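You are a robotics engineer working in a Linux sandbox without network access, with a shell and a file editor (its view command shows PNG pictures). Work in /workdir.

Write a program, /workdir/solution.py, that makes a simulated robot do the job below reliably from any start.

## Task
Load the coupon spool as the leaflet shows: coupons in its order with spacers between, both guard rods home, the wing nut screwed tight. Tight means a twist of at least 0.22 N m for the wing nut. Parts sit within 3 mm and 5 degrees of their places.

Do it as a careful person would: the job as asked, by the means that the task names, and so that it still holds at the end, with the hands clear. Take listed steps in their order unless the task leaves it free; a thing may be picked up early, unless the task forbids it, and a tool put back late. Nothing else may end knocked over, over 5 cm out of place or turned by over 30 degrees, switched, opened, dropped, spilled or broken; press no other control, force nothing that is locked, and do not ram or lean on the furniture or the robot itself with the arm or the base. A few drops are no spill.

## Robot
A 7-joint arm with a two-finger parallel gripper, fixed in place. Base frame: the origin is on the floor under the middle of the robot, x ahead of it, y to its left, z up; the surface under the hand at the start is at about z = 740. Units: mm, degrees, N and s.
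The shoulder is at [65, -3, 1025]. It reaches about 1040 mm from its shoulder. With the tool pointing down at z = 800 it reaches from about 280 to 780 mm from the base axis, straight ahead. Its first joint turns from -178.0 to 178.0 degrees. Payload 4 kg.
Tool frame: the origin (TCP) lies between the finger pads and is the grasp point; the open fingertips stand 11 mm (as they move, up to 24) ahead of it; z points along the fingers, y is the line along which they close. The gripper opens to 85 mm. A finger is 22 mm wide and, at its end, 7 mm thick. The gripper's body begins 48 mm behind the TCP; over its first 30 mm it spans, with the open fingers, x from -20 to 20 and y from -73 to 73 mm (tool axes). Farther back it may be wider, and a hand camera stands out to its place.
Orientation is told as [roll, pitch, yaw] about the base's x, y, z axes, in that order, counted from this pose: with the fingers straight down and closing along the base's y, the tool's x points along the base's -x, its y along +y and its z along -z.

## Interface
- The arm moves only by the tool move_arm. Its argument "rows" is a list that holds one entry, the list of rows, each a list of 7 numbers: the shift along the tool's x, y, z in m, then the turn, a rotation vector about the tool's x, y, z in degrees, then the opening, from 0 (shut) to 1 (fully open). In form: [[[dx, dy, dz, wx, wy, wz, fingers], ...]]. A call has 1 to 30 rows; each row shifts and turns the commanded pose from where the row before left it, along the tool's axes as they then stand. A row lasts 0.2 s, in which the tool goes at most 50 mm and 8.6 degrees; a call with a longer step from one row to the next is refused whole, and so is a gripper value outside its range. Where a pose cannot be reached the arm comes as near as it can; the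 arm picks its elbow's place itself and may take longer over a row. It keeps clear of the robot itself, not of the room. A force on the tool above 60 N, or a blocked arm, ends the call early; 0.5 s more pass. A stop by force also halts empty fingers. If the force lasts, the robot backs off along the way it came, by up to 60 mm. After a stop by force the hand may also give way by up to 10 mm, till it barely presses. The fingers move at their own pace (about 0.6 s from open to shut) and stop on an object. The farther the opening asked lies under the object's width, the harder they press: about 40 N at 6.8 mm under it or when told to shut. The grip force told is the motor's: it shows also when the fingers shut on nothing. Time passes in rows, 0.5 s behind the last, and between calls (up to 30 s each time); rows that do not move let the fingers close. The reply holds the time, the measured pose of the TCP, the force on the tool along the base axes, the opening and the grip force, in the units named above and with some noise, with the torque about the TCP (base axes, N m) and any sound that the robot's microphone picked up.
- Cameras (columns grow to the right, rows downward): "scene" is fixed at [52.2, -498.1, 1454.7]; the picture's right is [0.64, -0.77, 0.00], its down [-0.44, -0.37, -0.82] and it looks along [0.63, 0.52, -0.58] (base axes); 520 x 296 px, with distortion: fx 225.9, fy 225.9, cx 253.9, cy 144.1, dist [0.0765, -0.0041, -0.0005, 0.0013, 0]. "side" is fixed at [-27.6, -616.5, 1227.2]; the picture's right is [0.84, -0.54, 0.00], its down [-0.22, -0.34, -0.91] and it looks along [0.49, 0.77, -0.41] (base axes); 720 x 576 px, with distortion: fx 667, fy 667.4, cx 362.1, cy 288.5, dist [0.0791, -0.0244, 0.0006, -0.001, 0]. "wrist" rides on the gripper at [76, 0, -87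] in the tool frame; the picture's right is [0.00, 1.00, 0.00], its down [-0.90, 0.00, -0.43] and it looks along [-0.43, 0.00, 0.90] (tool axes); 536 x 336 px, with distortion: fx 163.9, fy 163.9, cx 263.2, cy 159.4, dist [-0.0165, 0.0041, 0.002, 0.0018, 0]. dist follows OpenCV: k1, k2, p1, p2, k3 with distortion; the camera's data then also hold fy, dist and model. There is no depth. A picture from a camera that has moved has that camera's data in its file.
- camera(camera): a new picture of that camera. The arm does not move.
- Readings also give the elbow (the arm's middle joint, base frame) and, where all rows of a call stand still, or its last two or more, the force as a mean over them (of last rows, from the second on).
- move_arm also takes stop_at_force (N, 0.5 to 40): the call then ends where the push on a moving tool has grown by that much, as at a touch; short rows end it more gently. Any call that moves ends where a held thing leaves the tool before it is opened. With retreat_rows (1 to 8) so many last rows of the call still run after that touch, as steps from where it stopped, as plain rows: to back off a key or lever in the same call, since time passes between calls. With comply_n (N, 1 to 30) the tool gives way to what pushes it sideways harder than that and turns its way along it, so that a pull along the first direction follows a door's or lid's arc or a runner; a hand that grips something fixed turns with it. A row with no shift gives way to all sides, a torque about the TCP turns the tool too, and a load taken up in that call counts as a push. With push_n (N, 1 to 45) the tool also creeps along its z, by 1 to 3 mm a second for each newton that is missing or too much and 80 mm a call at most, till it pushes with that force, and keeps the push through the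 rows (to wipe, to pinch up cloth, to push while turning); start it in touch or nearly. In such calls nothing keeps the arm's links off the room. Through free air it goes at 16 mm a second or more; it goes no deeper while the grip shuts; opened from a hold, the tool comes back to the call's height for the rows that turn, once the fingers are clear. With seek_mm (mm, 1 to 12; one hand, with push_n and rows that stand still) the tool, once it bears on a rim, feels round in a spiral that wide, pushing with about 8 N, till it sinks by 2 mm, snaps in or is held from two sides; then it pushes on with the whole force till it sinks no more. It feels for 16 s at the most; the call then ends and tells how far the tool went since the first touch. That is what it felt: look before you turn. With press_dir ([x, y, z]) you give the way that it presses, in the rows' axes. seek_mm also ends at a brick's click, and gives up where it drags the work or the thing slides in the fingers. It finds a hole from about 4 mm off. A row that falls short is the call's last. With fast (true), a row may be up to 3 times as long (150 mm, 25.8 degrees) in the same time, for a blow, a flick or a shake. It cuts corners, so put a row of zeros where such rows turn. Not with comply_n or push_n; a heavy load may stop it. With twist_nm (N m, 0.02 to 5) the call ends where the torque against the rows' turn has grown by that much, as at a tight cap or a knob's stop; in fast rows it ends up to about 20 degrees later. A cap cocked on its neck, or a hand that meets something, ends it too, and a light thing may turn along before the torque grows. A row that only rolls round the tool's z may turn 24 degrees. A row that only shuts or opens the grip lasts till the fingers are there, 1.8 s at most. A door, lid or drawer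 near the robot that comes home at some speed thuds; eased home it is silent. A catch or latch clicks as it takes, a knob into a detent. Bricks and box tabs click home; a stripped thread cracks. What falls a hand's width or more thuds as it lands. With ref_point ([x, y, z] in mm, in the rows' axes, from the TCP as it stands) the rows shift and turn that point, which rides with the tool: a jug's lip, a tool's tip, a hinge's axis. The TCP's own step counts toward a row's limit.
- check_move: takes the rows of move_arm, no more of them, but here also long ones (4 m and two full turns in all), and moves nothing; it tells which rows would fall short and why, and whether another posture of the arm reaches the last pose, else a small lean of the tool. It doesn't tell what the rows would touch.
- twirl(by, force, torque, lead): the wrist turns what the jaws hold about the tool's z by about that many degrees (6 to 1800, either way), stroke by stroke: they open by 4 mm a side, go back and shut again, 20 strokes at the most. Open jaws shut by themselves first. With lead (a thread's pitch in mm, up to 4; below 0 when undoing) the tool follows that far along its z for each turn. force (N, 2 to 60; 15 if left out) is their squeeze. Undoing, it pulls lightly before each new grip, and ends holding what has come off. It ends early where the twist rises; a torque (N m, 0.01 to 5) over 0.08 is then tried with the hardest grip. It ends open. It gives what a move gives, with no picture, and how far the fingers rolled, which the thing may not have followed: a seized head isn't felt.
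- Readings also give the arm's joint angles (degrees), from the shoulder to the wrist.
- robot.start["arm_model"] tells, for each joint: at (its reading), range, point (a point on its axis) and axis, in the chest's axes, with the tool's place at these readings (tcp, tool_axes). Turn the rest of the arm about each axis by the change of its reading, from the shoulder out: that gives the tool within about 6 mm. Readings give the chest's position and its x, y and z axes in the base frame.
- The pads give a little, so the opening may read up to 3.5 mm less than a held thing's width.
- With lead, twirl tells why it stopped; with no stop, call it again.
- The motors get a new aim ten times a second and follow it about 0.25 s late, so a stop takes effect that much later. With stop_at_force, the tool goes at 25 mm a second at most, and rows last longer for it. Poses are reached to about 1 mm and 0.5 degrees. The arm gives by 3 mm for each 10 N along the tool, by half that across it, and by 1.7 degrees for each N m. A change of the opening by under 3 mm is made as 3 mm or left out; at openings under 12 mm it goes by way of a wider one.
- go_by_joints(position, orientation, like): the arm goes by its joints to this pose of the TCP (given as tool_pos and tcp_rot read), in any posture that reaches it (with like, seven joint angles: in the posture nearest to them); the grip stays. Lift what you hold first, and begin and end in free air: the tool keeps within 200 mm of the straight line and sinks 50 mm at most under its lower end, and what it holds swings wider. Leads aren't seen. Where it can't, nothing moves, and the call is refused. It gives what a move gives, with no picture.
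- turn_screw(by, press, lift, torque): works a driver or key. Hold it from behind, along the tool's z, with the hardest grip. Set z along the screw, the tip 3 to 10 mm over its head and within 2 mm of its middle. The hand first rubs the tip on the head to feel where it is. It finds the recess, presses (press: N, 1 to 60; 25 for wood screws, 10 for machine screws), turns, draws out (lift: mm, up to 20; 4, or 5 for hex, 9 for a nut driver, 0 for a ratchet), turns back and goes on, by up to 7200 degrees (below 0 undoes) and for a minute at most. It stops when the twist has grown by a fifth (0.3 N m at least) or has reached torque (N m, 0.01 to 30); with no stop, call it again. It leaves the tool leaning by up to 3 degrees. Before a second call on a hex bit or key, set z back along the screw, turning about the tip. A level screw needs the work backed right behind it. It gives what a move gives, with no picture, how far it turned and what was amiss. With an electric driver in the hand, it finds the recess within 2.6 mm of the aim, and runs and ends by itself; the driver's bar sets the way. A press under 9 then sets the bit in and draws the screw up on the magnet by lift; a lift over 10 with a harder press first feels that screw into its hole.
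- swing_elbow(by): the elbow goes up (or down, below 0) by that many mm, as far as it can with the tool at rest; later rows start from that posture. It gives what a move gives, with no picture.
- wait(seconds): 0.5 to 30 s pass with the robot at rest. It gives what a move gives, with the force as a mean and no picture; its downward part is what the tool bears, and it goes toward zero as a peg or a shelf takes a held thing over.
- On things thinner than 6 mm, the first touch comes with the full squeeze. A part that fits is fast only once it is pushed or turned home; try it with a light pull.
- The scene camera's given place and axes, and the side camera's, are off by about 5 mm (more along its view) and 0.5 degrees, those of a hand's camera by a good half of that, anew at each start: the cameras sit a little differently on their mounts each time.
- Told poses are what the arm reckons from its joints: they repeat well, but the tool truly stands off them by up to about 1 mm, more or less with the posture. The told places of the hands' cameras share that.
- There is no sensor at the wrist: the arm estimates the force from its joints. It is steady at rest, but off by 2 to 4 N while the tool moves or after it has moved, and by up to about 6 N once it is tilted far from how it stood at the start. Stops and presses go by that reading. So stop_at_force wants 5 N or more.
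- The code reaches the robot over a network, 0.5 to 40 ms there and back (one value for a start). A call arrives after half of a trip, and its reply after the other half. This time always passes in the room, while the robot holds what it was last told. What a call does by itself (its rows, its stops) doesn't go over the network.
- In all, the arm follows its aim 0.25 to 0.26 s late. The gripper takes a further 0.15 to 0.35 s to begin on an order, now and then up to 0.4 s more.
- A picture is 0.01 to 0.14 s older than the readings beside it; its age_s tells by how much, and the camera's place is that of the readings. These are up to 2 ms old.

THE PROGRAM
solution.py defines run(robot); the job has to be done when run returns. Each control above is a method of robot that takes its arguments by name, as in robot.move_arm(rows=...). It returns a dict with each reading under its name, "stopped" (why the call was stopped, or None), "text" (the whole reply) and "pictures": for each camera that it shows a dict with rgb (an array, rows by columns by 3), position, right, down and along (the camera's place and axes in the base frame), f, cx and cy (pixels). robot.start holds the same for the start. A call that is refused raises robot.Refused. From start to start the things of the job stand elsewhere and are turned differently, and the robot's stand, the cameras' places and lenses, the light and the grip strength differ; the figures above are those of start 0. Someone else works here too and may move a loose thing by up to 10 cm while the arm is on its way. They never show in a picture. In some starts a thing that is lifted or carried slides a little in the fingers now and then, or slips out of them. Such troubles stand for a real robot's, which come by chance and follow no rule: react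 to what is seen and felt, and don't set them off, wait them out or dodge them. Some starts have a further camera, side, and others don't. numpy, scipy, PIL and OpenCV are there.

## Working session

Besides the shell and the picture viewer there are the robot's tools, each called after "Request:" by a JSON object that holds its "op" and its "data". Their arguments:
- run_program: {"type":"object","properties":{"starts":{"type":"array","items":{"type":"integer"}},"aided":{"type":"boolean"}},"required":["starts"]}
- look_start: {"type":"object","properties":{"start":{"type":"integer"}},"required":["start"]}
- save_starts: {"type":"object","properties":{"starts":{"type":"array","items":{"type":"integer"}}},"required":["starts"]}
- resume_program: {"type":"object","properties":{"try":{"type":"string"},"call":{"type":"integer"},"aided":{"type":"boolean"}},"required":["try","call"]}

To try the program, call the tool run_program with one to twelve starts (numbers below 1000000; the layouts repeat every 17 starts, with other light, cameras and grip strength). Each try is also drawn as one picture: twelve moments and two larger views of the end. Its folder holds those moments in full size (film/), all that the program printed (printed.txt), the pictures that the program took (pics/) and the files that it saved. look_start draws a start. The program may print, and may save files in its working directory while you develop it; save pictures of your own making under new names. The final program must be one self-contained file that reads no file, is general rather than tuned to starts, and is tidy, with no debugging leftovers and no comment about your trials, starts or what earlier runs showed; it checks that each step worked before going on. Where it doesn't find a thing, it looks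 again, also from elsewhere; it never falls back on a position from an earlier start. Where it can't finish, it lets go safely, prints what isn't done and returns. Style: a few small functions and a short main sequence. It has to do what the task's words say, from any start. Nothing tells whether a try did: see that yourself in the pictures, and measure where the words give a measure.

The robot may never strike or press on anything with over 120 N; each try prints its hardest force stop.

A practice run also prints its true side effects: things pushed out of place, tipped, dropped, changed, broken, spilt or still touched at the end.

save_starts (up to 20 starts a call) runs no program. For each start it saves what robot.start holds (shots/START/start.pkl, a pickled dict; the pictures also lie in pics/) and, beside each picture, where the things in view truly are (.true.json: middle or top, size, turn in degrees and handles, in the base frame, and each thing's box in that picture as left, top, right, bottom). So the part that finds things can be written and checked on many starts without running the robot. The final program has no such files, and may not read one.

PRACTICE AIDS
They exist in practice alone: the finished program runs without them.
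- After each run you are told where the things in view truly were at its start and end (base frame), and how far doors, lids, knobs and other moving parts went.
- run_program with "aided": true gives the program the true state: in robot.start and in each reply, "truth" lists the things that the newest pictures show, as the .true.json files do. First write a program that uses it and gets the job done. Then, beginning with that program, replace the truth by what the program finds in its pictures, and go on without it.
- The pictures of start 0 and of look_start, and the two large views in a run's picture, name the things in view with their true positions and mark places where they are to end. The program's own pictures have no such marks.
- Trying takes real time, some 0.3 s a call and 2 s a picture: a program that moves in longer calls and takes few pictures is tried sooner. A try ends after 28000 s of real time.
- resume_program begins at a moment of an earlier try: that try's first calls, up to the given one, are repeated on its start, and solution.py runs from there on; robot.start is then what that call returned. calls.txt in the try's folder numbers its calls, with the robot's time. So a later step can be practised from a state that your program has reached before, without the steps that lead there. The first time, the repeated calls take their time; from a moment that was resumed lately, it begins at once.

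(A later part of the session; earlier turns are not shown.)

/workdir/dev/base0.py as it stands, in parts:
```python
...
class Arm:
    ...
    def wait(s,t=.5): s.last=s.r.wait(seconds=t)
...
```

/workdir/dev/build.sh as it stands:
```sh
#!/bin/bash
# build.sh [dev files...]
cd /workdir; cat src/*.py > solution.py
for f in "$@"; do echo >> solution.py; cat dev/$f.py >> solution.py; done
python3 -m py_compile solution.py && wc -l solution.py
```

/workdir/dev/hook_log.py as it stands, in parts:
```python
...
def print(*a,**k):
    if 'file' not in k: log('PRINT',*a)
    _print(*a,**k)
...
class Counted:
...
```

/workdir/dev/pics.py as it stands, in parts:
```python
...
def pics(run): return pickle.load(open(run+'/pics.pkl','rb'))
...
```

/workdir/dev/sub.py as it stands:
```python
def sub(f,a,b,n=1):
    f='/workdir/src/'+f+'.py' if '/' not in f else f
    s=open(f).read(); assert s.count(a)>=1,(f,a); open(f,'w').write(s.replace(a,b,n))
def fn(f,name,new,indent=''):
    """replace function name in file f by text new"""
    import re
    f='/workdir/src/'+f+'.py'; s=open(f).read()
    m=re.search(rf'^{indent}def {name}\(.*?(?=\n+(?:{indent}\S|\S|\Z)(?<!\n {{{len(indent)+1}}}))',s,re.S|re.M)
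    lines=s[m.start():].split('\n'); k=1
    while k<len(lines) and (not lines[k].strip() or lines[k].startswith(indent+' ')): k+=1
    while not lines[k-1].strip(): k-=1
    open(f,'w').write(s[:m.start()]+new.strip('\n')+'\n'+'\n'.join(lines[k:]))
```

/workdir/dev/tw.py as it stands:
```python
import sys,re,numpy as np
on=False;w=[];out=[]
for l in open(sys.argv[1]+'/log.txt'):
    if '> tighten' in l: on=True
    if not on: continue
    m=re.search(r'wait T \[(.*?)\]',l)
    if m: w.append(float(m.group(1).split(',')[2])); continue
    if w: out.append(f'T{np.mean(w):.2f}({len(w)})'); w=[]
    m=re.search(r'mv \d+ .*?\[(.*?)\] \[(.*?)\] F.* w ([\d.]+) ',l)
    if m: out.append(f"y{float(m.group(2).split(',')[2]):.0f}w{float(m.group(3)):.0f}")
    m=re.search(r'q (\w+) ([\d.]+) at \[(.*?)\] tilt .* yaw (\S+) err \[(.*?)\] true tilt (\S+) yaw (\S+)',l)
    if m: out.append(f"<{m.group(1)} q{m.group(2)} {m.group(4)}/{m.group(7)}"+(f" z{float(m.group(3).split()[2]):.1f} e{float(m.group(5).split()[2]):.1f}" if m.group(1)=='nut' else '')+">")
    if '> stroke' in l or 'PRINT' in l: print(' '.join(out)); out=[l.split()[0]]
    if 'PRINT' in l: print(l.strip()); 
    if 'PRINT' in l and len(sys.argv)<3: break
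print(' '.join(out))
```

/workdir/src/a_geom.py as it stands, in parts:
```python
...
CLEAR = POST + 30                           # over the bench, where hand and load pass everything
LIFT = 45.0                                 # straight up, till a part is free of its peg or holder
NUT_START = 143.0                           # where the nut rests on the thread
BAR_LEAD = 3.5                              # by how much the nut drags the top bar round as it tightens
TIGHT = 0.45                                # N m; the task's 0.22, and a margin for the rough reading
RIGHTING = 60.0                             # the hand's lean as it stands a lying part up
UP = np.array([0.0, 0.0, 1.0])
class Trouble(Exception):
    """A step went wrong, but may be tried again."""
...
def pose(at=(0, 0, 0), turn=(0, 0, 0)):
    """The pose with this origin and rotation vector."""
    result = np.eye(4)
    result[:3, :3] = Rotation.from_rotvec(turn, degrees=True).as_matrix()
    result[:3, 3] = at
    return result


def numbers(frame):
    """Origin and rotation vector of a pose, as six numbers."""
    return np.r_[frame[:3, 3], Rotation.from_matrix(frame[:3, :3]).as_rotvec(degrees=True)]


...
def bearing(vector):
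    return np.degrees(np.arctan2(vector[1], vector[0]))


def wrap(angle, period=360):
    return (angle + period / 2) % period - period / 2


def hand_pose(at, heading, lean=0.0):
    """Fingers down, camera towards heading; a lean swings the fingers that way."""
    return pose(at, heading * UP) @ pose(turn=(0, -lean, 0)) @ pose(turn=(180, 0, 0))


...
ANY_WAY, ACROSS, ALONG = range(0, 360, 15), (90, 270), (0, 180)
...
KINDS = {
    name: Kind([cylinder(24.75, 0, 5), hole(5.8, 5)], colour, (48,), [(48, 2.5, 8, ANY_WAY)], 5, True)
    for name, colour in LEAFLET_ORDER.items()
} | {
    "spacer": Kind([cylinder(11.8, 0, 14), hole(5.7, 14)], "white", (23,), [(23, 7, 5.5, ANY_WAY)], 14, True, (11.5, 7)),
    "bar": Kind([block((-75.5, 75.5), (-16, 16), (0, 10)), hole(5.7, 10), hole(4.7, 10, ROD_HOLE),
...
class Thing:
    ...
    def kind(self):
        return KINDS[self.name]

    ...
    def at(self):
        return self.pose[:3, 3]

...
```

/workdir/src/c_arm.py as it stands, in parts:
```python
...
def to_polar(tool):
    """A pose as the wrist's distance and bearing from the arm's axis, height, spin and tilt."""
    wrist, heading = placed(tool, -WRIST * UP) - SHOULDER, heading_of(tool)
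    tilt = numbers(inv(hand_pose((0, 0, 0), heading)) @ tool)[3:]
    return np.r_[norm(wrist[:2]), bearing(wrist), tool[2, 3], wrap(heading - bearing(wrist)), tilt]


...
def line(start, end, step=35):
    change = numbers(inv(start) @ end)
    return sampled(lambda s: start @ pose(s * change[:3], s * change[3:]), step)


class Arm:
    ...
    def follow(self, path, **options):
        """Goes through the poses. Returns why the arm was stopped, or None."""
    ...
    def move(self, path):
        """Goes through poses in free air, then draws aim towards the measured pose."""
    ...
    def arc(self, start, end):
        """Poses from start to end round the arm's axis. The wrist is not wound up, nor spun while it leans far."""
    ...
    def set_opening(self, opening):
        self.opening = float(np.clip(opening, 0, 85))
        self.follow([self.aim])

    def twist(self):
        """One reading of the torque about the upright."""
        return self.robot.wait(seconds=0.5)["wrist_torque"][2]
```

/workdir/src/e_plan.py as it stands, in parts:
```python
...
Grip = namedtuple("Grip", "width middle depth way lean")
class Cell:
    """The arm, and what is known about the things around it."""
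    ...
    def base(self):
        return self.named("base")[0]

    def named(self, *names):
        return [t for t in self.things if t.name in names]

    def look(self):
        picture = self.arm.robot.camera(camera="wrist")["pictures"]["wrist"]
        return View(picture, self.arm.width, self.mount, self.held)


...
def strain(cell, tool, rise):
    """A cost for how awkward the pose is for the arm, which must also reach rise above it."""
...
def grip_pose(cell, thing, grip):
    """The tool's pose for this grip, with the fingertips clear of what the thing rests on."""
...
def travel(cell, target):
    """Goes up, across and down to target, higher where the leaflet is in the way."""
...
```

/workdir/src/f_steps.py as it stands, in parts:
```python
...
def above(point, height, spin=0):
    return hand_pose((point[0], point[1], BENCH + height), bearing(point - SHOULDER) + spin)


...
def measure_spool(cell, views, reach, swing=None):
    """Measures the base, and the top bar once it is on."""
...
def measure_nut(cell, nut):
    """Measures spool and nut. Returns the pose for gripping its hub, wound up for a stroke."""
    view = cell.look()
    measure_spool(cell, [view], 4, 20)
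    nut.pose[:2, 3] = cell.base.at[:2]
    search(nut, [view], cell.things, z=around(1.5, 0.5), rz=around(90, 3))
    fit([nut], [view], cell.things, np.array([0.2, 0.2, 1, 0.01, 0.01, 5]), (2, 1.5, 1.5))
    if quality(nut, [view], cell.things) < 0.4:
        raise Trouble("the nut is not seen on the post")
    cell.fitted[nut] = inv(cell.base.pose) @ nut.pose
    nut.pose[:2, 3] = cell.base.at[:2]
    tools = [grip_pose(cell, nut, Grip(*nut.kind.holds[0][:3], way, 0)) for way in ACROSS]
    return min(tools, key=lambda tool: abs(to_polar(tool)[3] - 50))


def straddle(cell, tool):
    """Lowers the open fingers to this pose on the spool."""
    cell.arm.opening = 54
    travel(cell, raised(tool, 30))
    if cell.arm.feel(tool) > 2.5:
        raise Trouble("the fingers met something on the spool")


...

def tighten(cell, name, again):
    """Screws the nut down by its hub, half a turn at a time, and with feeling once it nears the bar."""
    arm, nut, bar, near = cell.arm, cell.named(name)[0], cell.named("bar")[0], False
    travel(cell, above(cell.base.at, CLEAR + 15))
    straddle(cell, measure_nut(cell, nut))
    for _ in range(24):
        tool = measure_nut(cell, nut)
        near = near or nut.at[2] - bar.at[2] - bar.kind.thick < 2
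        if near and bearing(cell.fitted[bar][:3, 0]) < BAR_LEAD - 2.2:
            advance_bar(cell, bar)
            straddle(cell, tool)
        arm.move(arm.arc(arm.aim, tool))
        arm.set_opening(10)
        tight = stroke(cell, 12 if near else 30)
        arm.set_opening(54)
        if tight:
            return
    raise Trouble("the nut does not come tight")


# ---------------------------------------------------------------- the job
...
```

View /workdir/runs/024_start43/film.png

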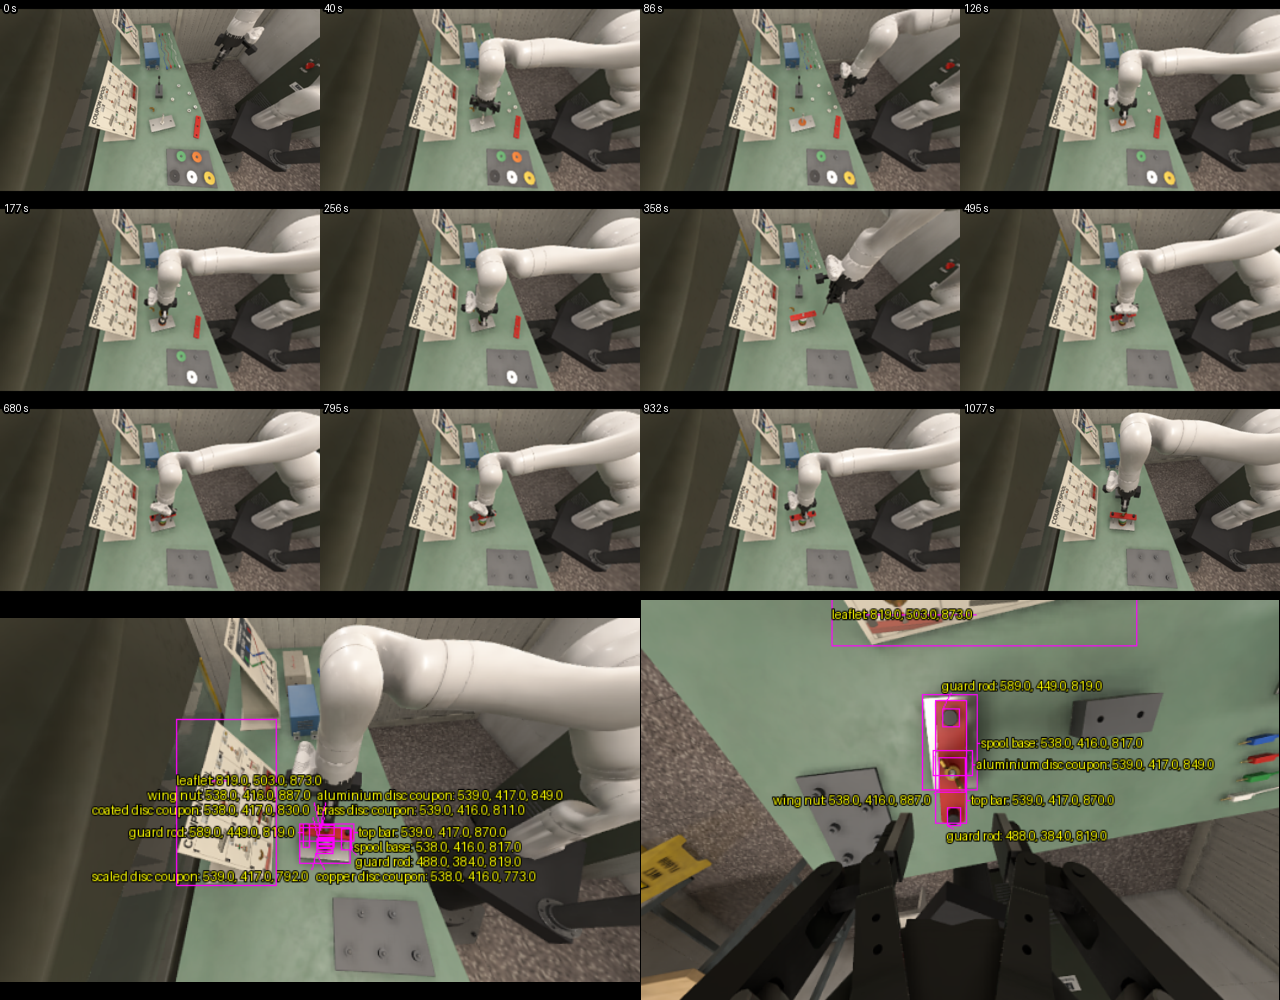

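```bash
cd /workdir && grep -n -A12 '> advance_bar' runs/024_start43/log.txt | cut -c1-220 | tail -42; grep -n 'wait T' runs/024_start43/log.txt | tail -52 | sed 's/.*wait T//' | awk '{printf "%s ", $3} NR%5==2{print ""}'; grep 'mv' runs/024_start43/log.txt | tail -16 | cut -c1-170
```

```text
--
259:[529] > advance_bar bar
260-[530]     mv 19  [507.9, 370.0, 920.2] [0.2, 0.1, -124.1] F [-1.0, 0.6, -0.2] T 0.03 w 54.9 0.0 j [40, 42, 2, 67, -1, 70, 17] t 773.0 
261-[531]     mv 8 {'stop_at_force': 7} [508.0, 370.2, 889.2] [0.2, 0.0, -124.1] F [-1.0, 0.3, 1.3] T -0.01 w 54.9 0.0 j [40, 44, 1, 70, -1, 66, 17] t 775.1 
262-[532]     mv 1  [508.2, 370.0, 890.2] [0.2, 0.0, -124.1] F [-1.7, 1.0, 1.8] T -0.06 w 33.5 0.1 j [40, 44, 1, 70, -1, 66, 17] t 776.2 
263-[533]     mv 1  [508.2, 370.0, 890.2] [0.2, 0.0, -124.1] F [-1.7, 1.0, 1.8] T -0.06 w 54.9 0.1 j [40, 44, 1, 70, -1, 66, 17] t 777.4 
264-[534]     mv 13  [539.1, 416.0, 932.3] [0.1, 0.0, -61.2] F [0.4, 0.8, -0.4] T -0.05 w 54.9 0.1 j [37, 51, -11, 49, 9, 81, 74] t 780.5 
265-[535]     mv 7 {'stop_at_force': 7} [538.6, 416.0, 902.3] [0.1, 0.0, -61.2] F [-1.8, -0.1, 1.8] T -0.02 w 54.9 0.0 j [36, 52, -11, 52, 9, 76, 73] t 782.4 
266-[536]     mv 2  [538.6, 416.1, 902.7] [0.1, 0.0, -61.2] F [-1.8, -0.2, 1.8] T -0.02 w 54.9 0.1 j [36, 52, -11, 52, 9, 76, 73] t 783.3 
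267-[537]     mv 1  [538.8, 416.2, 902.7] [0.2, 0.0, -61.2] F [-2.5, -0.1, 2.1] T -0.01 w 17.7 26.5 j [36, 52, -11, 52, 9, 76, 73] t 785.6 
268-[537] > stroke 12
269-[538]     mv 3  [538.9, 416.3, 902.6] [0.2, 0.0, -73.2] F [-1.2, -0.5, 2.1] T 0.01 w 17.7 26.3 j [38, 52, -9, 52, 7, 76, 62] t 786.8 
270-[539]     wait T [0.11, -0.29, 0.0] F [-1.3, -0.4, 2.2]
271-[540]     wait T [0.1, -0.28, -0.01] F [-1.3, -0.4, 2.2]
--
364:[629] > advance_bar bar
365-[630]     mv 19  [507.6, 369.9, 920.1] [-0.3, 0.1, -123.9] F [-3.1, 2.3, 0.2] T 0.02 w 54.9 0.1 j [40, 42, 2, 67, -2, 70, 18] t 884.7 
366-[631]     mv 8 {'stop_at_force': 7} [507.8, 370.8, 889.5] [0.2, -0.1, -123.9] F [-1.8, 0.4, 1.3] T 0.05 w 54.9 0.1 j [41, 44, 2, 70, -1, 66, 18] t 886.8 
367-[632]     mv 1  [507.8, 370.7, 889.6] [0.2, -0.1, -123.9] F [-2.3, 0.7, 0.6] T 0.05 w 33.5 0.0 j [41, 44, 2, 70, -1, 66, 18] t 887.9 
368-[633]     mv 1  [507.8, 370.7, 889.6] [0.2, -0.1, -123.9] F [-2.3, 0.8, 0.6] T 0.05 w 54.9 0.1 j [41, 44, 2, 70, -1, 66, 18] t 889.0 
369-[634]     mv 14  [538.8, 415.8, 932.5] [-0.1, 0.0, -59.7] F [-0.8, 0.6, 2.3] T 0.01 w 54.9 0.1 j [36, 51, -12, 49, 10, 81, 75] t 892.4 
370-[635]     mv 8 {'stop_at_force': 7} [538.6, 415.9, 902.1] [-0.1, 0.0, -59.7] F [-1.6, 0.3, 3.2] T 0.02 w 54.9 0.1 j [36, 52, -12, 52, 10, 77, 74] t 894.5 
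371-[636]     mv 2  [538.6, 416.0, 902.6] [-0.1, 0.0, -59.7] F [-1.6, 0.3, 3.2] T 0.02 w 54.9 0.0 j [36, 52, -12, 52, 10, 77, 74] t 895.4 
372-[637]     mv 1  [538.7, 416.1, 902.5] [0.0, 0.0, -59.7] F [-1.7, -0.1, 2.4] T 0.02 w 17.7 26.6 j [36, 52, -12, 52, 10, 77, 74] t 897.4 
373-[637] > stroke 12
374-[638]     mv 3  [538.8, 416.1, 902.5] [0.0, 0.0, -71.6] F [-3.1, 0.1, 1.5] T -0.01 w 17.7 26.2 j [37, 52, -10, 52, 8, 76, 63] t 898.5 
375-[639]     wait T [0.08, -0.51, -0.03] F [-3.1, 0.0, 1.5]
376-[640]     wait T [0.08, -0.51, -0.03] F [-3.1, -0.1, 1.5]
--
475:[732] > advance_bar bar
476-[733]     mv 19  [507.9, 370.1, 920.1] [0.2, 0.0, -124.2] F [-1.9, -0.4, 0.5] T 0.0 w 53.9 0.1 j [40, 42, 2, 67, -1, 70, 17] t 997.2 
477-[734]     mv 8 {'stop_at_force': 7} [508.1, 370.4, 889.6] [0.2, 0.0, -124.2] F [-1.1, 0.5, 0.6] T -0.08 w 53.9 0.0 j [40, 44, 2, 70, -1, 66, 17] t 999.3 
478-[735]     mv 1  [506.3, 371.8, 889.7] [-0.3, 0.0, -124.0] F [-3.0, 1.4, 0.3] T -0.08 w 34.1 1.4 j [40, 44, 1, 70, -1, 66, 17] t 1000.4 
479-[736]     mv 1  [508.1, 370.0, 889.9] [-0.1, 0.0, -124.0] F [-1.4, -0.6, 1.8] T -0.15 w 53.9 0.0 j [40, 44, 1, 70, -1, 66, 17] t 1001.7 
480-[737]     mv 17  [539.0, 415.6, 931.5] [-0.1, -0.1, -29.6] F [-0.5, -0.3, 0.3] T 0.06 w 53.9 0.0 j [34, 52, -18, 48, 14, 82, 102] t 1005.7 
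481-[738]     mv 7 {'stop_at_force': 7} [538.3, 416.0, 901.2] [-0.1, -0.1, -29.6] F [-1.9, -0.4, 0.3] T 0.06 w 53.9 0.1 j [34, 53, -18, 52, 15, 77, 102] t 1007.6 
482-[739]     mv 2  [538.3, 416.1, 901.5] [-0.1, -0.1, -29.6] F [-1.8, -0.4, 0.2] T 0.06 w 53.9 0.0 j [34, 53, -18, 52, 15, 77, 102] t 1008.5 
483-[740]     mv 1  [538.3, 416.1, 901.5] [-0.1, -0.1, -29.6] F [-1.7, -0.2, 0.2] T 0.06 w 17.7 26.5 j [34, 53, -18, 52, 15, 77, 102] t 1010.4 
484-[740] > stroke 12
485-[741]     mv 3  [538.3, 416.3, 901.5] [-0.1, -0.1, -41.5] F [-2.0, 1.9, 1.1] T 0.09 w 18.0 27.1 j [35, 53, -15, 52, 13, 77, 91] t 1011.5 
486-[742]     wait T [-0.19, -0.31, 0.07] F [-1.8, 2.4, 1.1]
487-[743]     wait T [-0.21, -0.29, 0.06] F [-2.0, 2.3, 1.1]
0.19] 0.13] 
0.07] 0.06] 0.06] 0.02] 0.04] 
0.03] 0.0] 0.01] 0.0] -0.02] 
0.17] 0.15] 0.13] 0.11] 0.09] 
0.31] 0.27] 0.22] 0.2] 0.24] 
0.15] 0.17] 0.16] 0.07] 0.07] 
0.39] 0.33] 0.33] 0.33] 0.33] 
0.33] 0.24] 0.19] 0.17] 0.15] 
0.33] 0.25] 0.21] 0.17] 0.16] 
0.84] 0.88] 0.84] 0.82] 0.87] 
0.9] 0.87] 0.88] 0.86] 0.83] 
[737]     mv 17  [539.0, 415.6, 931.5] [-0.1, -0.1, -29.6] F [-0.5, -0.3, 0.3] T 0.06 w 53.9 0.0 j [34, 52, -18, 48, 14, 82, 102] t 1005.7 
[738]     mv 7 {'stop_at_force': 7} [538.3, 416.0, 901.2] [-0.1, -0.1, -29.6] F [-1.9, -0.4, 0.3] T 0.06 w 53.9 0.1 j [34, 53, -18, 52, 15, 77, 102] t 1007.6 
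[739]     mv 2  [538.3, 416.1, 901.5] [-0.1, -0.1, -29.6] F [-1.8, -0.4, 0.2] T 0.06 w 53.9 0.0 j [34, 53, -18, 52, 15, 77, 102] t 1008.5 
[740]     mv 1  [538.3, 416.1, 901.5] [-0.1, -0.1, -29.6] F [-1.7, -0.2, 0.2] T 0.06 w 17.7 26.5 j [34, 53, -18, 52, 15, 77, 102] t 1010.4 
[741]     mv 3  [538.3, 416.3, 901.5] [-0.1, -0.1, -41.5] F [-2.0, 1.9, 1.1] T 0.09 w 18.0 27.1 j [35, 53, -15, 52, 13, 77, 91] t 1011.5 
[747]     mv 3  [538.7, 416.1, 901.4] [-0.2, -0.1, -53.3] F [-3.6, 0.1, 2.5] T 0.04 w 17.7 27.8 j [36, 52, -13, 52, 11, 77, 80] t 1017.7 
[753]     mv 3  [539.0, 415.6, 901.5] [-0.2, -0.1, -64.8] F [-0.8, -2.7, 2.5] T 0.28 w 18.0 27.3 j [37, 52, -11, 52, 9, 77, 70] t 1023.9 
[760]     mv 3  [539.0, 415.6, 901.5] [-0.2, -0.2, -76.8] F [-1.0, -2.6, 2.1] T 0.43 w 18.0 28.2 j [38, 52, -8, 52, 7, 77, 59] t 1030.5 
[767]     mv 3  [538.9, 415.7, 901.4] [-0.2, -0.2, -88.7] F [-1.6, -0.7, 1.6] T 0.35 w 18.0 28.0 j [39, 52, -6, 52, 5, 77, 48] t 1037.0 
[774]     mv 3  [538.9, 415.7, 901.4] [-0.1, -0.2, -100.5] F [-2.2, 0.4, 2.3] T 0.55 w 18.0 28.7 j [40, 52, -4, 52, 3, 76, 37] t 1043.4 
[781]     mv 3  [538.9, 415.7, 901.3] [-0.1, -0.2, -112.5] F [-1.5, -0.7, 1.4] T 0.4 w 18.0 27.9 j [40, 52, -1, 52, 1, 76, 26] t 1049.9 
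[788]     mv 3  [538.9, 415.6, 901.3] [0.0, -0.2, -124.4] F [-1.9, 0.6, 2.6] T 0.43 w 18.0 27.8 j [41, 52, 1, 52, -1, 76, 15] t 1056.4 
[795]     mv 3  [538.6, 416.0, 901.3] [0.0, -0.1, -135.7] F [-1.3, -0.5, 2.5] T 0.9 w 18.9 30.5 j [42, 52, 4, 52, -3, 76, 5] t 1062.8 
[802]     mv 3  [538.4, 415.9, 901.3] [0.0, 0.1, -147.9] F [-1.2, -0.5, 0.9] T 0.91 w 18.9 31.7 j [44, 51, 8, 53, -6, 76, -5] t 1069.2 
[809]     mv 1  [538.7, 415.8, 901.6] [0.0, 0.1, -149.5] F [-2.8, -0.3, 0.1] T -0.04 w 53.6 0.0 j [44, 51, 8, 53, -7, 76, -7] t 1075.8 
[810]     mv 4  [539.3, 415.3, 1005.6] [0.0, 0.1, -149.6] F [-1.8, -0.2, 1.4] T -0.03 w 53.6 0.0 j [43, 49, 8, 38, -6, 93, -8] t 1077.2 
```

```bash
cd /workdir && python3 - <<'EOF'
import pickle
P=pickle.load(open('runs/024_start43/pics.pkl','rb'))
for p in P[-16:]:
    T={t['name']:t for t in p['truth']}
    print(p['call'],[(k.split()[-1],T[k]['yaw'],T[k]['centre']) for k in ('spool base','top bar','wing nut') if k in T])
print(P[-1]['truth'][0]); print([t for t in P[-1]['truth'] if 'nut' in t['name']])
EOF
grep -n 'TEXT' runs/024_start43/log.txt | head
```

```text
413 [('base', -127.0, [539.0, 416.0, 817.0]), ('bar', 52.0, [539.0, 416.0, 871.0]), ('nut', -49.0, [539.0, 416.0, 890.0])]
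423 [('base', -127.0, [539.0, 416.0, 817.0]), ('bar', 52.0, [539.0, 416.0, 871.0]), ('nut', 131.0, [539.0, 416.0, 889.0])]
529 [('base', -127.0, [539.0, 416.0, 817.0]), ('bar', 53.0, [540.0, 416.0, 871.0]), ('nut', -60.0, [539.0, 416.0, 888.0])]
629 [('base', -127.0, [539.0, 416.0, 817.0]), ('bar', 53.0, [539.0, 416.0, 871.0]), ('nut', 120.0, [539.0, 416.0, 888.0])]
710 [('base', -127.0, [539.0, 416.0, 817.0]), ('bar', 52.0, [539.0, 416.0, 870.0]), ('nut', 6.0, [539.0, 416.0, 887.0])]
717 [('base', -127.0, [539.0, 416.0, 817.0]), ('bar', 52.0, [539.0, 416.0, 870.0]), ('nut', -6.0, [539.0, 416.0, 887.0])]
730 [('base', -127.0, [539.0, 416.0, 817.0]), ('bar', 51.0, [539.0, 416.0, 870.0]), ('nut', -29.0, [539.0, 416.0, 887.0])]
732 [('base', -127.0, [539.0, 416.0, 817.0]), ('bar', 51.0, [539.0, 416.0, 870.0]), ('nut', -29.0, [539.0, 416.0, 887.0])]
759 [('base', -127.0, [539.0, 416.0, 817.0]), ('bar', 52.0, [539.0, 416.0, 870.0]), ('nut', -35.0, [539.0, 416.0, 887.0])]
766 [('base', -128.0, [539.0, 416.0, 817.0]), ('bar', 52.0, [539.0, 416.0, 870.0]), ('nut', -47.0, [539.0, 416.0, 887.0])]
773 [('base', -128.0, [539.0, 416.0, 817.0]), ('bar', 52.0, [539.0, 416.0, 870.0]), ('nut', -59.0, [539.0, 416.0, 887.0])]
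780 [('base', -128.0, [539.0, 416.0, 817.0]), ('bar', 51.0, [539.0, 416.0, 870.0]), ('nut', -71.0, [539.0, 416.0, 887.0])]
787 [('base', -128.0, [539.0, 416.0, 817.0]), ('bar', 51.0, [539.0, 416.0, 870.0]), ('nut', -82.0, [539.0, 416.0, 887.0])]
794 [('base', -128.0, [539.0, 416.0, 817.0]), ('bar', 50.0, [539.0, 416.0, 870.0]), ('nut', -94.0, [539.0, 416.0, 887.0])]
801 [('base', -134.0, [539.0, 416.0, 817.0]), ('bar', 44.0, [539.0, 417.0, 870.0]), ('nut', -103.0, [539.0, 416.0, 887.0])]
808 [('base', -146.0, [538.0, 416.0, 817.0]), ('bar', 32.0, [539.0, 417.0, 870.0]), ('nut', -115.0, [538.0, 416.0, 887.0])]
{'name': 'spool base', 'centre': [538.0, 416.0, 817.0], 'size': [160.0, 84.0, 155.0], 'yaw': -146.0, 'tilt': 0, 'foot_top_z': [740.0, 895.0]}
[{'name': 'wing nut', 'centre': [538.0, 416.0, 887.0], 'size': [44.0, 18.0, 24.0], 'yaw': -115.0, 'tilt': 0, 'foot_top_z': [875.0, 899.0]}]
```

```bash
cd /workdir
cat > /tmp/e.py <<'EOF'
exec(open('/workdir/dev/sub.py').read())
fn('f_steps','advance_bar','''
def bar_lead(cell):
    return bearing(cell.fitted[cell.named("bar")[0]][:3, 0])


def advance_bar(cell, bar):
    """Grips the top bar askew, which turns it ahead by what the nut will drag it back."""
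    ahead = cell.base.pose @ pose(cell.fitted[bar][2, 3] * UP, BAR_LEAD * UP)
    tools = [grip_pose(cell, Thing("bar", ahead @ pose((x, 0, 0))), Grip(*bar.kind.holds[0][:3], way, 0))
             for x in (-45, 45) for way in ACROSS]
    straddle(cell, min(tools, key=lambda tool: strain(cell, tool, LIFT)))
    cell.arm.set_opening(24)
    cell.arm.set_opening(54)
''')
fn('f_steps','stroke','''
def stroke(cell, seated):
    """Turns the gripped nut as far as the wrist goes, or till the bar lags. True once it is tight.

    It is also tight when it takes the whole spool round with it, which needs more twist still.
    """
    arm, facing = cell.arm, bearing(cell.base.pose[:3, 0])
    for _ in range(int((to_polar(arm.aim)[3] + 110) / 15)):
        arm.follow(line(arm.aim, arm.aim @ pose(turn=15 * UP)))
        if seated or arm.reading["wrist_torque"][2] > TIGHT / 2:
            if arm.twist() > TIGHT:
                return True
            measure_spool(cell, [cell.look()], 4, 20)
            if wrap(facing - bearing(cell.base.pose[:3, 0])) > 3:
                return True
            if bar_lead(cell) < -1.2:
                break
    return False
''')
fn('f_steps','tighten','''
def tighten(cell, name, again):
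    """Screws the nut down by its hub, half a turn at a time, and with feeling once it nears the bar."""
    arm, nut, bar = cell.arm, cell.named(name)[0], cell.named("bar")[0]
    travel(cell, above(cell.base.at, CLEAR + 15))
    straddle(cell, measure_nut(cell, nut))
    for _ in range(30):
        tool = measure_nut(cell, nut)
        if bar_lead(cell) < -1.2:
            advance_bar(cell, bar)
            straddle(cell, tool)
            tool = measure_nut(cell, nut)
        arm.move(arm.arc(arm.aim, tool))
        arm.set_opening(10)
        tight = stroke(cell, nut.at[2] - bar.at[2] < bar.kind.thick + 1)
        arm.set_opening(54)
        if tight:
            return
    raise Trouble("the nut does not come tight")
''')
sub('f_steps','''    nut.pose[:2, 3] = cell.base.at[:2]
    tools =''','''    nut.pose[:3, 3] = *cell.base.at[:2], max(nut.at[2], cell.named("bar")[0].at[2] + KINDS["bar"].thick)
    tools =''')
fn('c_arm','twist','''
    def twist(self):
        """The torque about the upright, at rest."""
        return self.robot.wait(seconds=0.5)["wrist_torque"][2]
''','    ')
sub('a_geom','TIGHT = 0.45 ','TIGHT = 0.6  ')
sub('a_geom','BAR_LEAD = 3.5','BAR_LEAD = 2.5')
EOF
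python3 /tmp/e.py; dev/build.sh hook_log st main_resume
```

```text
1300 solution.py
```

Request:
{"op": "resume_program", "data": {"try": "023_start43", "call": 321, "aided": true}}

```text
start 43: the program ran to its end; ended at 871 s after 325 calls; force stops 0; side effects: none; picture: runs/025_start43/film.png
truly, at the start (base frame, mm): spool base middle [539.0, 416.0, 817.0], turned -127.0 degrees; copper disc coupon middle [278.0, 452.0, 764.0], turned 127.0 degrees; spool spacer middle [447.0, 219.0, 747.0], turned 144.0 degrees; scaled disc coupon middle [326.0, 596.0, 764.0], turned 127.0 degrees; spool spacer middle [427.0, 165.0, 747.0], turned 148.0 degrees; brass disc coupon middle [192.0, 495.0, 764.0], turned 127.0 degrees; spool spacer middle [629.0, 67.0, 747.0], turned 147.0 degrees; coated disc coupon middle [345.0, 503.0, 764.0], turned 127.0 degrees; spool spacer middle [593.0, 212.0, 747.0], turned 80.0 degrees; aluminium disc coupon middle [259.0, 546.0, 764.0], turned 127.0 degrees; spool spacer middle [522.0, 83.0, 747.0], turned -3.0 degrees; top bar middle [350.0, 285.0, 745.0], turned 111.0 degrees; guard rod middle [699.0, 245.0, 818.0], turned 128.0 degrees; guard rod middle [735.0, 198.0, 818.0], turned 128.0 degrees; wing nut middle [658.0, 373.0, 749.0], turned 174.0 degrees; rod holder middle [715.0, 222.0, 760.0], turned -52.0 degrees
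truly, at the end (base frame, mm): spool base middle [539.0, 416.0, 817.0], turned -130.0 degrees; copper disc coupon middle [538.0, 416.0, 773.0], turned 93.0 degrees; spool spacer middle [539.0, 416.0, 801.0], turned 159.0 degrees; scaled disc coupon middle [539.0, 417.0, 792.0], turned 94.0 degrees; spool spacer middle [539.0, 416.0, 783.0], turned 165.0 degrees; brass disc coupon middle [539.0, 416.0, 811.0], turned 90.0 degrees; spool spacer middle [538.0, 416.0, 839.0], turned -180.0 degrees; coated disc coupon middle [538.0, 416.0, 830.0], turned 97.0 degrees; spool spacer middle [539.0, 416.0, 858.0], turned 67.0 degrees; aluminium disc coupon middle [539.0, 417.0, 849.0], turned 84.0 degrees; spool spacer middle [539.0, 415.0, 820.0], turned 7.0 degrees; top bar middle [539.0, 416.0, 870.0], turned 50.0 degrees; guard rod middle [500.0, 370.0, 819.0], turned 140.0 degrees; guard rod middle [577.0, 462.0, 819.0], turned 141.0 degrees; wing nut middle [539.0, 416.0, 887.0], turned -102.0 degrees; leaflet middle [819.0, 503.0, 873.0], turned -48.0 degrees
```

```bash
cd /workdir && python3 dev/tw.py runs/025_start43 | tail -7 | cut -c1-1800; grep -A5 '> advance_bar' runs/025_start43/log.txt | cut -c1-220
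```

```text
[499] y-79w18 T-0.10(1) <base q0.89 -127.4/-127.0> <bar q0.83 -127.5/53.0> y-94w18 T-0.03(1) <base q0.88 -127.5/-127.0> <bar q0.78 -127.5/53.0> y-109w18 T-0.08(1) <base q0.85 -127.3/-127.0> <bar q0.89 -127.5/53.0> y-124w18 T-0.01(1) <base q0.87 -127.4/-127.0> <bar q0.93 -127.5/53.0> y-139w18 T0.00(1) <base q0.86 -127.5/-127.0> <bar q0.94 -127.5/53.0> y-154w18 T-0.09(1) <base q0.80 -127.5/-127.0> <bar q0.85 -127.4/53.0> y-169w18 T-0.12(1) <base q0.88 -127.3/-127.0> <bar q0.86 -127.4/53.0> y176w18 T-0.05(1) <base q0.91 -127.4/-127.0> <bar q0.90 -127.5/53.0> y161w18 T-0.03(1) <base q0.92 -127.4/-127.0> <bar q0.88 -127.5/53.0> y146w18 T-0.03(1) <base q0.93 -127.4/-127.0> <bar q0.84 -127.5/53.0> y131w18 T-0.05(1) <base q0.95 -127.4/-127.0> <bar q0.83 -127.5/52.0> y116w18 T-0.05(1) <base q0.93 -127.5/-127.0> <bar q0.86 -127.6/52.0> y116w54 <base q0.92 -127.5/-127.0> <bar q0.88 -127.7/52.0> <nut q0.77 116.8/117.0 z875.1 e-1.6> y-63w54 y-63w18
[539] y-78w18 T-0.05(1) <base q0.91 -127.4/-127.0> <bar q0.83 -127.9/52.0> y-93w18 T-0.07(1) <base q0.91 -127.4/-127.0> <bar q0.80 -128.3/52.0> y-108w18 T-0.13(1) <base q0.88 -127.4/-127.0> <bar q0.83 -128.8/51.0> y-108w54 <base q0.95 -127.4/-127.0> <bar q0.86 -128.7/51.0> <nut q0.63 72.1/72.0 z875.1 e-1.6> y-125w54 y-125w54 y-125w32 y-125w54 y-108w54 y-108w54 <base q0.96 -127.5/-127.0> <bar q0.95 -125.9/54.0> <nut q0.61 72.3/73.0 z875.0 e-1.7> y-108w54 y-108w18
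[559] y-123w18 T0.02(1) <base q0.87 -127.3/-127.0> <bar q0.94 -126.0/54.0> y-138w18 T0.06(1) <base q0.86 -127.5/-127.0> <bar q0.96 -126.1/54.0> y-152w18 T0.05(1) <base q0.82 -127.5/-127.0> <bar q0.84 -126.0/54.0> y-168w18 T-0.07(1) <base q0.88 -127.4/-127.0> <bar q0.83 -126.0/54.0> y177w18 T0.15(1) <base q0.88 -127.4/-127.0> <bar q0.89 -126.4/54.0> y162w18 T0.10(1) <base q0.90 -127.4/-127.0> <bar q0.85 -126.5/54.0> y148w18 T0.09(1) <base q0.91 -127.5/-127.0> <bar q0.83 -126.6/53.0> y133w18 T0.15(1) <base q0.91 -127.5/-127.0> <bar q0.85 -126.8/53.0> y118w18 T0.16(1) <base q0.89 -127.5/-127.0> <bar q0.85 -127.0/53.0> y117w54 <base q0.92 -127.5/-127.0> <bar q0.87 -127.1/53.0> <nut q0.48 161.3/-32.0 z874.2 e-1.4> y-19w54 y-19w18
[590] y-34w18 T-0.14(1) <base q0.90 -127.4/-127.0> <bar q0.89 -127.1/53.0> y-49w18 T-0.03(1) <base q0.92 -127.4/-127.0> <bar q0.91 -127.0/53.0> y-63w18 T0.28(1) <base q0.89 -127.4/-127.0> <bar q0.87 -127.2/53.0> y-78w18 T0.35(1) <base q0.88 -127.4/-127.0> <bar q0.84 -127.5/52.0> y-93w18 T0.33(1) <base q0.91 -127.5/-127.0> <bar q0.80 -128.0/52.0> y-108w18 T0.44(1) <base q0.80 -127.7/-127.0> <bar q0.82 -128.3/52.0> y-123w18 T0.40(1) <base q0.81 -127.4/-127.0> <bar q0.84 -129.0/51.0> y-124w54 <base q0.81 -127.5/-127.0> <bar q0.89 -128.7/51.0> <nut q0.66 88.3/-92.0 z874.5 e-1.1> y-92w54 y-92w18
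[615] y-106w18 T0.01(1) <base q0.88 -127.5/-127.0> <bar q0.83 -128.8/51.0> y-107w54 <base q0.86 -127.5/-127.0> <bar q0.85 -128.7/51.0> <nut q0.61 87.8/-92.0 z874.8 e-0.9> y-92w54 y-92w18
[622] y-107w18 T0.00(1) <base q0.89 -127.5/-127.0> <bar q0.83 -128.8/51.0> y-107w54 <base q0.91 -127.5/-127.0> <bar q0.86 -128.7/51.0> <nut q0.62 87.6/-92.0 z874.6 e-1.1> y-125w54 y-125w54 y-126w33 y-125w54 y-92w54 y-92w54 <base q0.96 -127.5/-127.0> <bar q0.83 -127.6/53.0> <nut q0.71 89.2/-91.0 z874.8 e-0.9> y-91w54 y-91w18
[636] y-106w18 T0.04(1) <base q0.88 -127.4/-127.0> <bar q0.83 -127.5/53.0> y-120w18 T0.19(1) <base q0.88 -127.6/-127.0> <bar q0.91 -127.7/53.0> y-134w18 T0.88(1) y-136w54 y-136w54
[550] > advance_bar bar
[551]     mv 7  [564.8, 452.5, 919.7] [0.0, 0.0, -125.0] F [-0.3, -0.2, 0.1] T -0.05 w 54.2 0.1 j [42, 60, 1, 32, -1, 89, 14] t 770.2 
[552]     mv 8 {'stop_at_force': 7} [564.4, 452.2, 889.6] [0.0, 0.0, -125.0] F [-3.3, 1.3, 0.6] T -0.01 w 54.2 0.1 j [42, 60, 1, 36, -1, 84, 14] t 772.4 
[553]     mv 1  [565.2, 452.4, 889.9] [0.1, 0.1, -125.1] F [-1.0, 0.9, 1.3] T -0.02 w 32.5 34.1 j [42, 60, 1, 36, -1, 84, 14] t 773.5 
[554]     mv 1  [564.9, 452.4, 889.8] [0.1, 0.1, -125.1] F [-2.1, 0.9, 1.4] T -0.04 w 54.2 0.1 j [42, 60, 1, 36, -1, 84, 14] t 774.6 
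[555]     mv 8  [539.3, 415.4, 932.0] [0.1, 0.1, -108.1] F [-2.0, 0.0, 1.7] T -0.02 w 54.2 0.0 j [41, 50, 0, 49, 0, 80, 31] t 776.7 
--
[627] > advance_bar bar
[628]     mv 7  [564.4, 452.2, 919.4] [-0.1, 0.0, -125.1] F [-1.6, 0.4, 0.4] T -0.07 w 53.6 0.0 j [42, 60, 2, 32, -2, 88, 14] t 849.1 
[629]     mv 7 {'stop_at_force': 7} [564.6, 452.2, 889.5] [-0.1, 0.0, -125.1] F [-2.0, 1.1, 1.7] T 0.04 w 53.6 0.0 j [42, 60, 2, 36, -2, 84, 14] t 851.0 
[630]     mv 1  [566.6, 451.2, 890.1] [0.1, 0.1, -125.9] F [0.1, -0.6, 1.6] T -0.38 w 32.9 35.2 j [42, 60, 2, 36, -2, 84, 13] t 852.2 
[631]     mv 1  [564.4, 452.3, 890.3] [0.1, 0.1, -124.9] F [-0.8, 1.3, 0.2] T -0.05 w 53.6 0.0 j [42, 60, 2, 37, -2, 83, 14] t 853.3 
[632]     mv 10  [539.1, 415.2, 932.2] [0.1, 0.0, -92.3] F [-1.8, 1.9, 1.1] T -0.01 w 53.6 0.0 j [40, 50, -2, 49, 2, 80, 46] t 855.8 
```

```bash
cd /workdir && cat > /tmp/e.py <<'EOF'
exec(open('/workdir/dev/sub.py').read())
sub('f_steps','''    arm, facing = cell.arm, bearing(cell.base.pose[:3, 0])
    for _ in range(int(''','''    arm, facing, lag = cell.arm, bearing(cell.base.pose[:3, 0]), min(bar_lead(cell) - 1, -1.3)
    for _ in range(int(''')
sub('f_steps','''            if bar_lead(cell) < -1.2:
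                break''','''            if bar_lead(cell) < lag:
                break''')
sub('f_steps','''        if bar_lead(cell) < -1.2:
            advance''','''        if bar_lead(cell) < -1:
            advance''')
EOF
python3 /tmp/e.py; cat > dev/main5.py <<'EOF'
def run(robot):
    robot=Counted(robot); cell=Cell(robot); arm=cell.arm
    def show(tag): print(tag,arm.reading['tool_pos'],arm.reading['tcp_rot'],np.round(arm.reading['joint angles']).tolist(),'aim',numbers(inv(arm.aim)@arm.tool).round(1),arm.reading['stopped'])
    travel(cell,hand_pose((500,300,1000),30)); show('home')
    arm.follow(line(arm.aim,hand_pose((900,540,1000),30))); show('far'); print(arm.reading['text'])
    arm.follow([arm.aim]); show('zero')
    arm.follow(line(arm.aim,arm.aim@pose((-20,0,0)))); show('back20')
    arm.aim=arm.tool
    arm.follow(line(arm.aim,hand_pose((500,300,1000),30))); show('home')
    for k in range(12):
        arm.follow(line(arm.aim,arm.aim@pose(turn=-24*UP))); show('wind')
    print(arm.reading['text'])
    arm.aim=arm.tool
    for like in ([30,30,0,70,0,80,0],):
        try:
            arm.reading=robot.go_by_joints(position=[500,300,1100],orientation=[0,0,30],like=like); show('joints'); print(arm.reading['text'])
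        except robot.Refused as e: print('refused',e)
    arm.aim=arm.tool
    arm.follow([arm.aim]); show('zero')
    print(robot.start['arm_model'])
EOF
dev/build.sh hook_log main5
```

```text
1308 solution.py
```

Request:
{"op": "run_program", "data": {"starts": [0], "aided": true}}

```text
start 0: the program ran to its end; ended at 30 s after 19 calls; force stops 0; side effects: none; picture: runs/026_start0/film.png
truly, at the start (base frame, mm): spool base middle [475.0, 111.0, 817.0], turned -95.0 degrees; copper disc coupon middle [442.0, 294.0, 764.0], turned 98.0 degrees; spool spacer middle [302.0, 62.0, 747.0], turned 104.0 degrees; scaled disc coupon middle [554.0, 397.0, 764.0], turned 98.0 degrees; spool spacer middle [364.0, 30.0, 747.0], turned 80.0 degrees; brass disc coupon middle [388.0, 373.0, 764.0], turned 98.0 degrees; spool spacer middle [283.0, -127.0, 747.0], turned 113.0 degrees; coated disc coupon middle [525.0, 305.0, 764.0], turned 98.0 degrees; spool spacer middle [288.0, -57.0, 747.0], turned 94.0 degrees; aluminium disc coupon middle [471.0, 385.0, 764.0], turned 98.0 degrees; spool spacer middle [424.0, -128.0, 747.0], turned -120.0 degrees; top bar middle [572.0, 23.0, 745.0], turned -94.0 degrees; guard rod middle [499.0, -121.0, 818.0], turned 80.0 degrees; guard rod middle [489.0, -180.0, 818.0], turned 80.0 degrees; wing nut middle [425.0, -26.0, 752.0], turned -6.0 degrees; coupon peg board middle [477.0, 342.0, 754.0], turned -82.0 degrees
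truly, at the end (base frame, mm): spool base middle [475.0, 111.0, 817.0], turned -95.0 degrees; copper disc coupon middle [442.0, 294.0, 764.0], turned 98.0 degrees; spool spacer middle [302.0, 62.0, 747.0], turned 104.0 degrees; scaled disc coupon middle [554.0, 397.0, 764.0], turned 98.0 degrees; spool spacer middle [364.0, 30.0, 747.0], turned 80.0 degrees; brass disc coupon middle [388.0, 373.0, 764.0], turned 98.0 degrees; spool spacer middle [283.0, -127.0, 747.0], turned 113.0 degrees; coated disc coupon middle [525.0, 305.0, 764.0], turned 98.0 degrees; spool spacer middle [288.0, -57.0, 747.0], turned 94.0 degrees; aluminium disc coupon middle [471.0, 385.0, 764.0], turned 98.0 degrees; spool spacer middle [424.0, -128.0, 747.0], turned -120.0 degrees; top bar middle [572.0, 23.0, 745.0], turned -94.0 degrees; guard rod middle [499.0, -121.0, 818.0], turned 80.0 degrees; guard rod middle [489.0, -180.0, 818.0], turned 80.0 degrees; wing nut middle [425.0, -26.0, 752.0], turned -6.0 degrees; coupon peg board middle [477.0, 342.0, 754.0], turned -82.0 degrees
36.0, -30.0, 70.0, 17.0, 79.0, 175.0] aim [-0.5  0.1  0.8  0.  -0.1  0. ] None
wind [500.4, 300.0, 999.6] [0.0, 0.2, 65.9] [3.0, 55.0, -82.0, 68.0, 55.0, 96.0, 175.0] aim [-0.2 -0.4  0.4 -0.   0.2  0.1] None
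wind [498.6, 300.2, 998.4] [-0.1, -0.2, 77.0] [6.0, 72.0, -113.0, 70.0, 80.0, 117.0, 176.0] aim [-0.2  1.4  1.6  0.1 -0.2 13. ] None
wind [498.1, 300.0, 998.8] [-0.1, -0.2, 77.0] [6.0, 72.0, -113.0, 70.0, 80.0, 117.0, 175.0] aim [-0.8  1.7  1.2  0.2 -0.2 37. ] None
wind [497.6, 299.8, 998.8] [-0.1, -0.2, 77.5] [6.0, 72.0, -113.0, 70.0, 80.0, 117.0, 176.0] aim [-1.6  1.8  1.2  0.2 -0.1 60.5] None
time: 27.4
tool_pos: [497.6, 299.8, 998.8]
tcp_rot: [-0.1, -0.2, 77.5]
wrist_force: [0.2, 0.7, -0.2]
wrist_torque: [0.04, 0.0, -0.21]
width: 85.2
grip_force: 0.1
joint angles: [5.6, 72.2, -113.2, 70.0, 79.9, 117.0, 175.8]
elbow: [457.9, 24.9, 1158.9]
out of reach, approached as far as the arm can: row 1 (row 1: joint 6, 7 at its end (1 is at the shoulder); short by 1.0 mm and 6.0 degrees)
joints allow a turn about the tool's z of: [360.0, 0.0]
chest position: [-0.0, -0.1, 1024.8]
chest axes: [[1.0, 0.0, 0.0], [0.0, 1.0, 0.0], [0.0, 0.0, 1.0]]
joints [499.8, 299.9, 1100.5] [-0.1, 0.0, 29.9] [8.0, 51.0, -87.0, 52.0, 56.0, 111.0, 144.0] aim [  -0.9   -2.3 -101.7    0.1    0.3   47.6] None
time: 29.7
tool_pos: [499.8, 299.9, 1100.5]
tcp_rot: [-0.1, 0.0, 29.9]
wrist_force: [-0.2, -1.0, -1.6]
wrist_torque: [0.29, -0.03, -0.1]
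width: 85.2
grip_force: 0.0
joint angles: [7.9, 51.2, -87.3, 52.3, 56.4, 110.9, 144.3]
elbow: [382.1, 33.0, 1294.0]
chest position: [-0.0, -0.1, 1024.8]
chest axes: [[1.0, 0.0, 0.0], [0.0, 1.0, 0.0], [0.0, 0.0, 1.0]]
zero [499.7, 299.8, 1100.2] [-0.1, 0.0, 30.0] [8.0, 51.0, -87.0, 52.0, 56.0, 111.0, 144.0] aim [ 0.1 -0.   0.3 -0.  -0.  -0.1] None
{'at': [59.05, 15.54, 1.14, 81.46, -0.38, 82.99, 122.1], 'range': [[-175.0, 175.0], [-126.0, 126.0], [-175.0, 175.0], [2.0, 145.0], [-175.0, 175.0], [-117.0, 117.0], [-175.0, 175.0]], 'point': [[60.0, 0.0, -128.4], [64.6, -2.8, 0.0], [99.1, 42.3, 202.7], [122.6, 94.0, 405.4], [227.1, 272.6, 379.9], [282.8, 361.8, 367.0], [282.5, 362.1, 199.6]], 'axis': [[0.0, 0.0, 1.0], [-0.8576, 0.5143, 0.0], [-0.1378, -0.2297, -0.9635], [-0.8476, 0.5306, -0.0053], [-0.5272, -0.841, 0.1218], [-0.8472, 0.5313, 0.0012], [0.0009, -0.0009, 1.0]], 'slides': [False, False, False, False, False, False, False], 'tcp': [282.4, 362.2, 57.5], 'tool_axes': [[-1.0, -0.0002, 0.0009], [-0.0002, 1.0, 0.0009], [-0.0009, 0.0009, -1.0]]}
```

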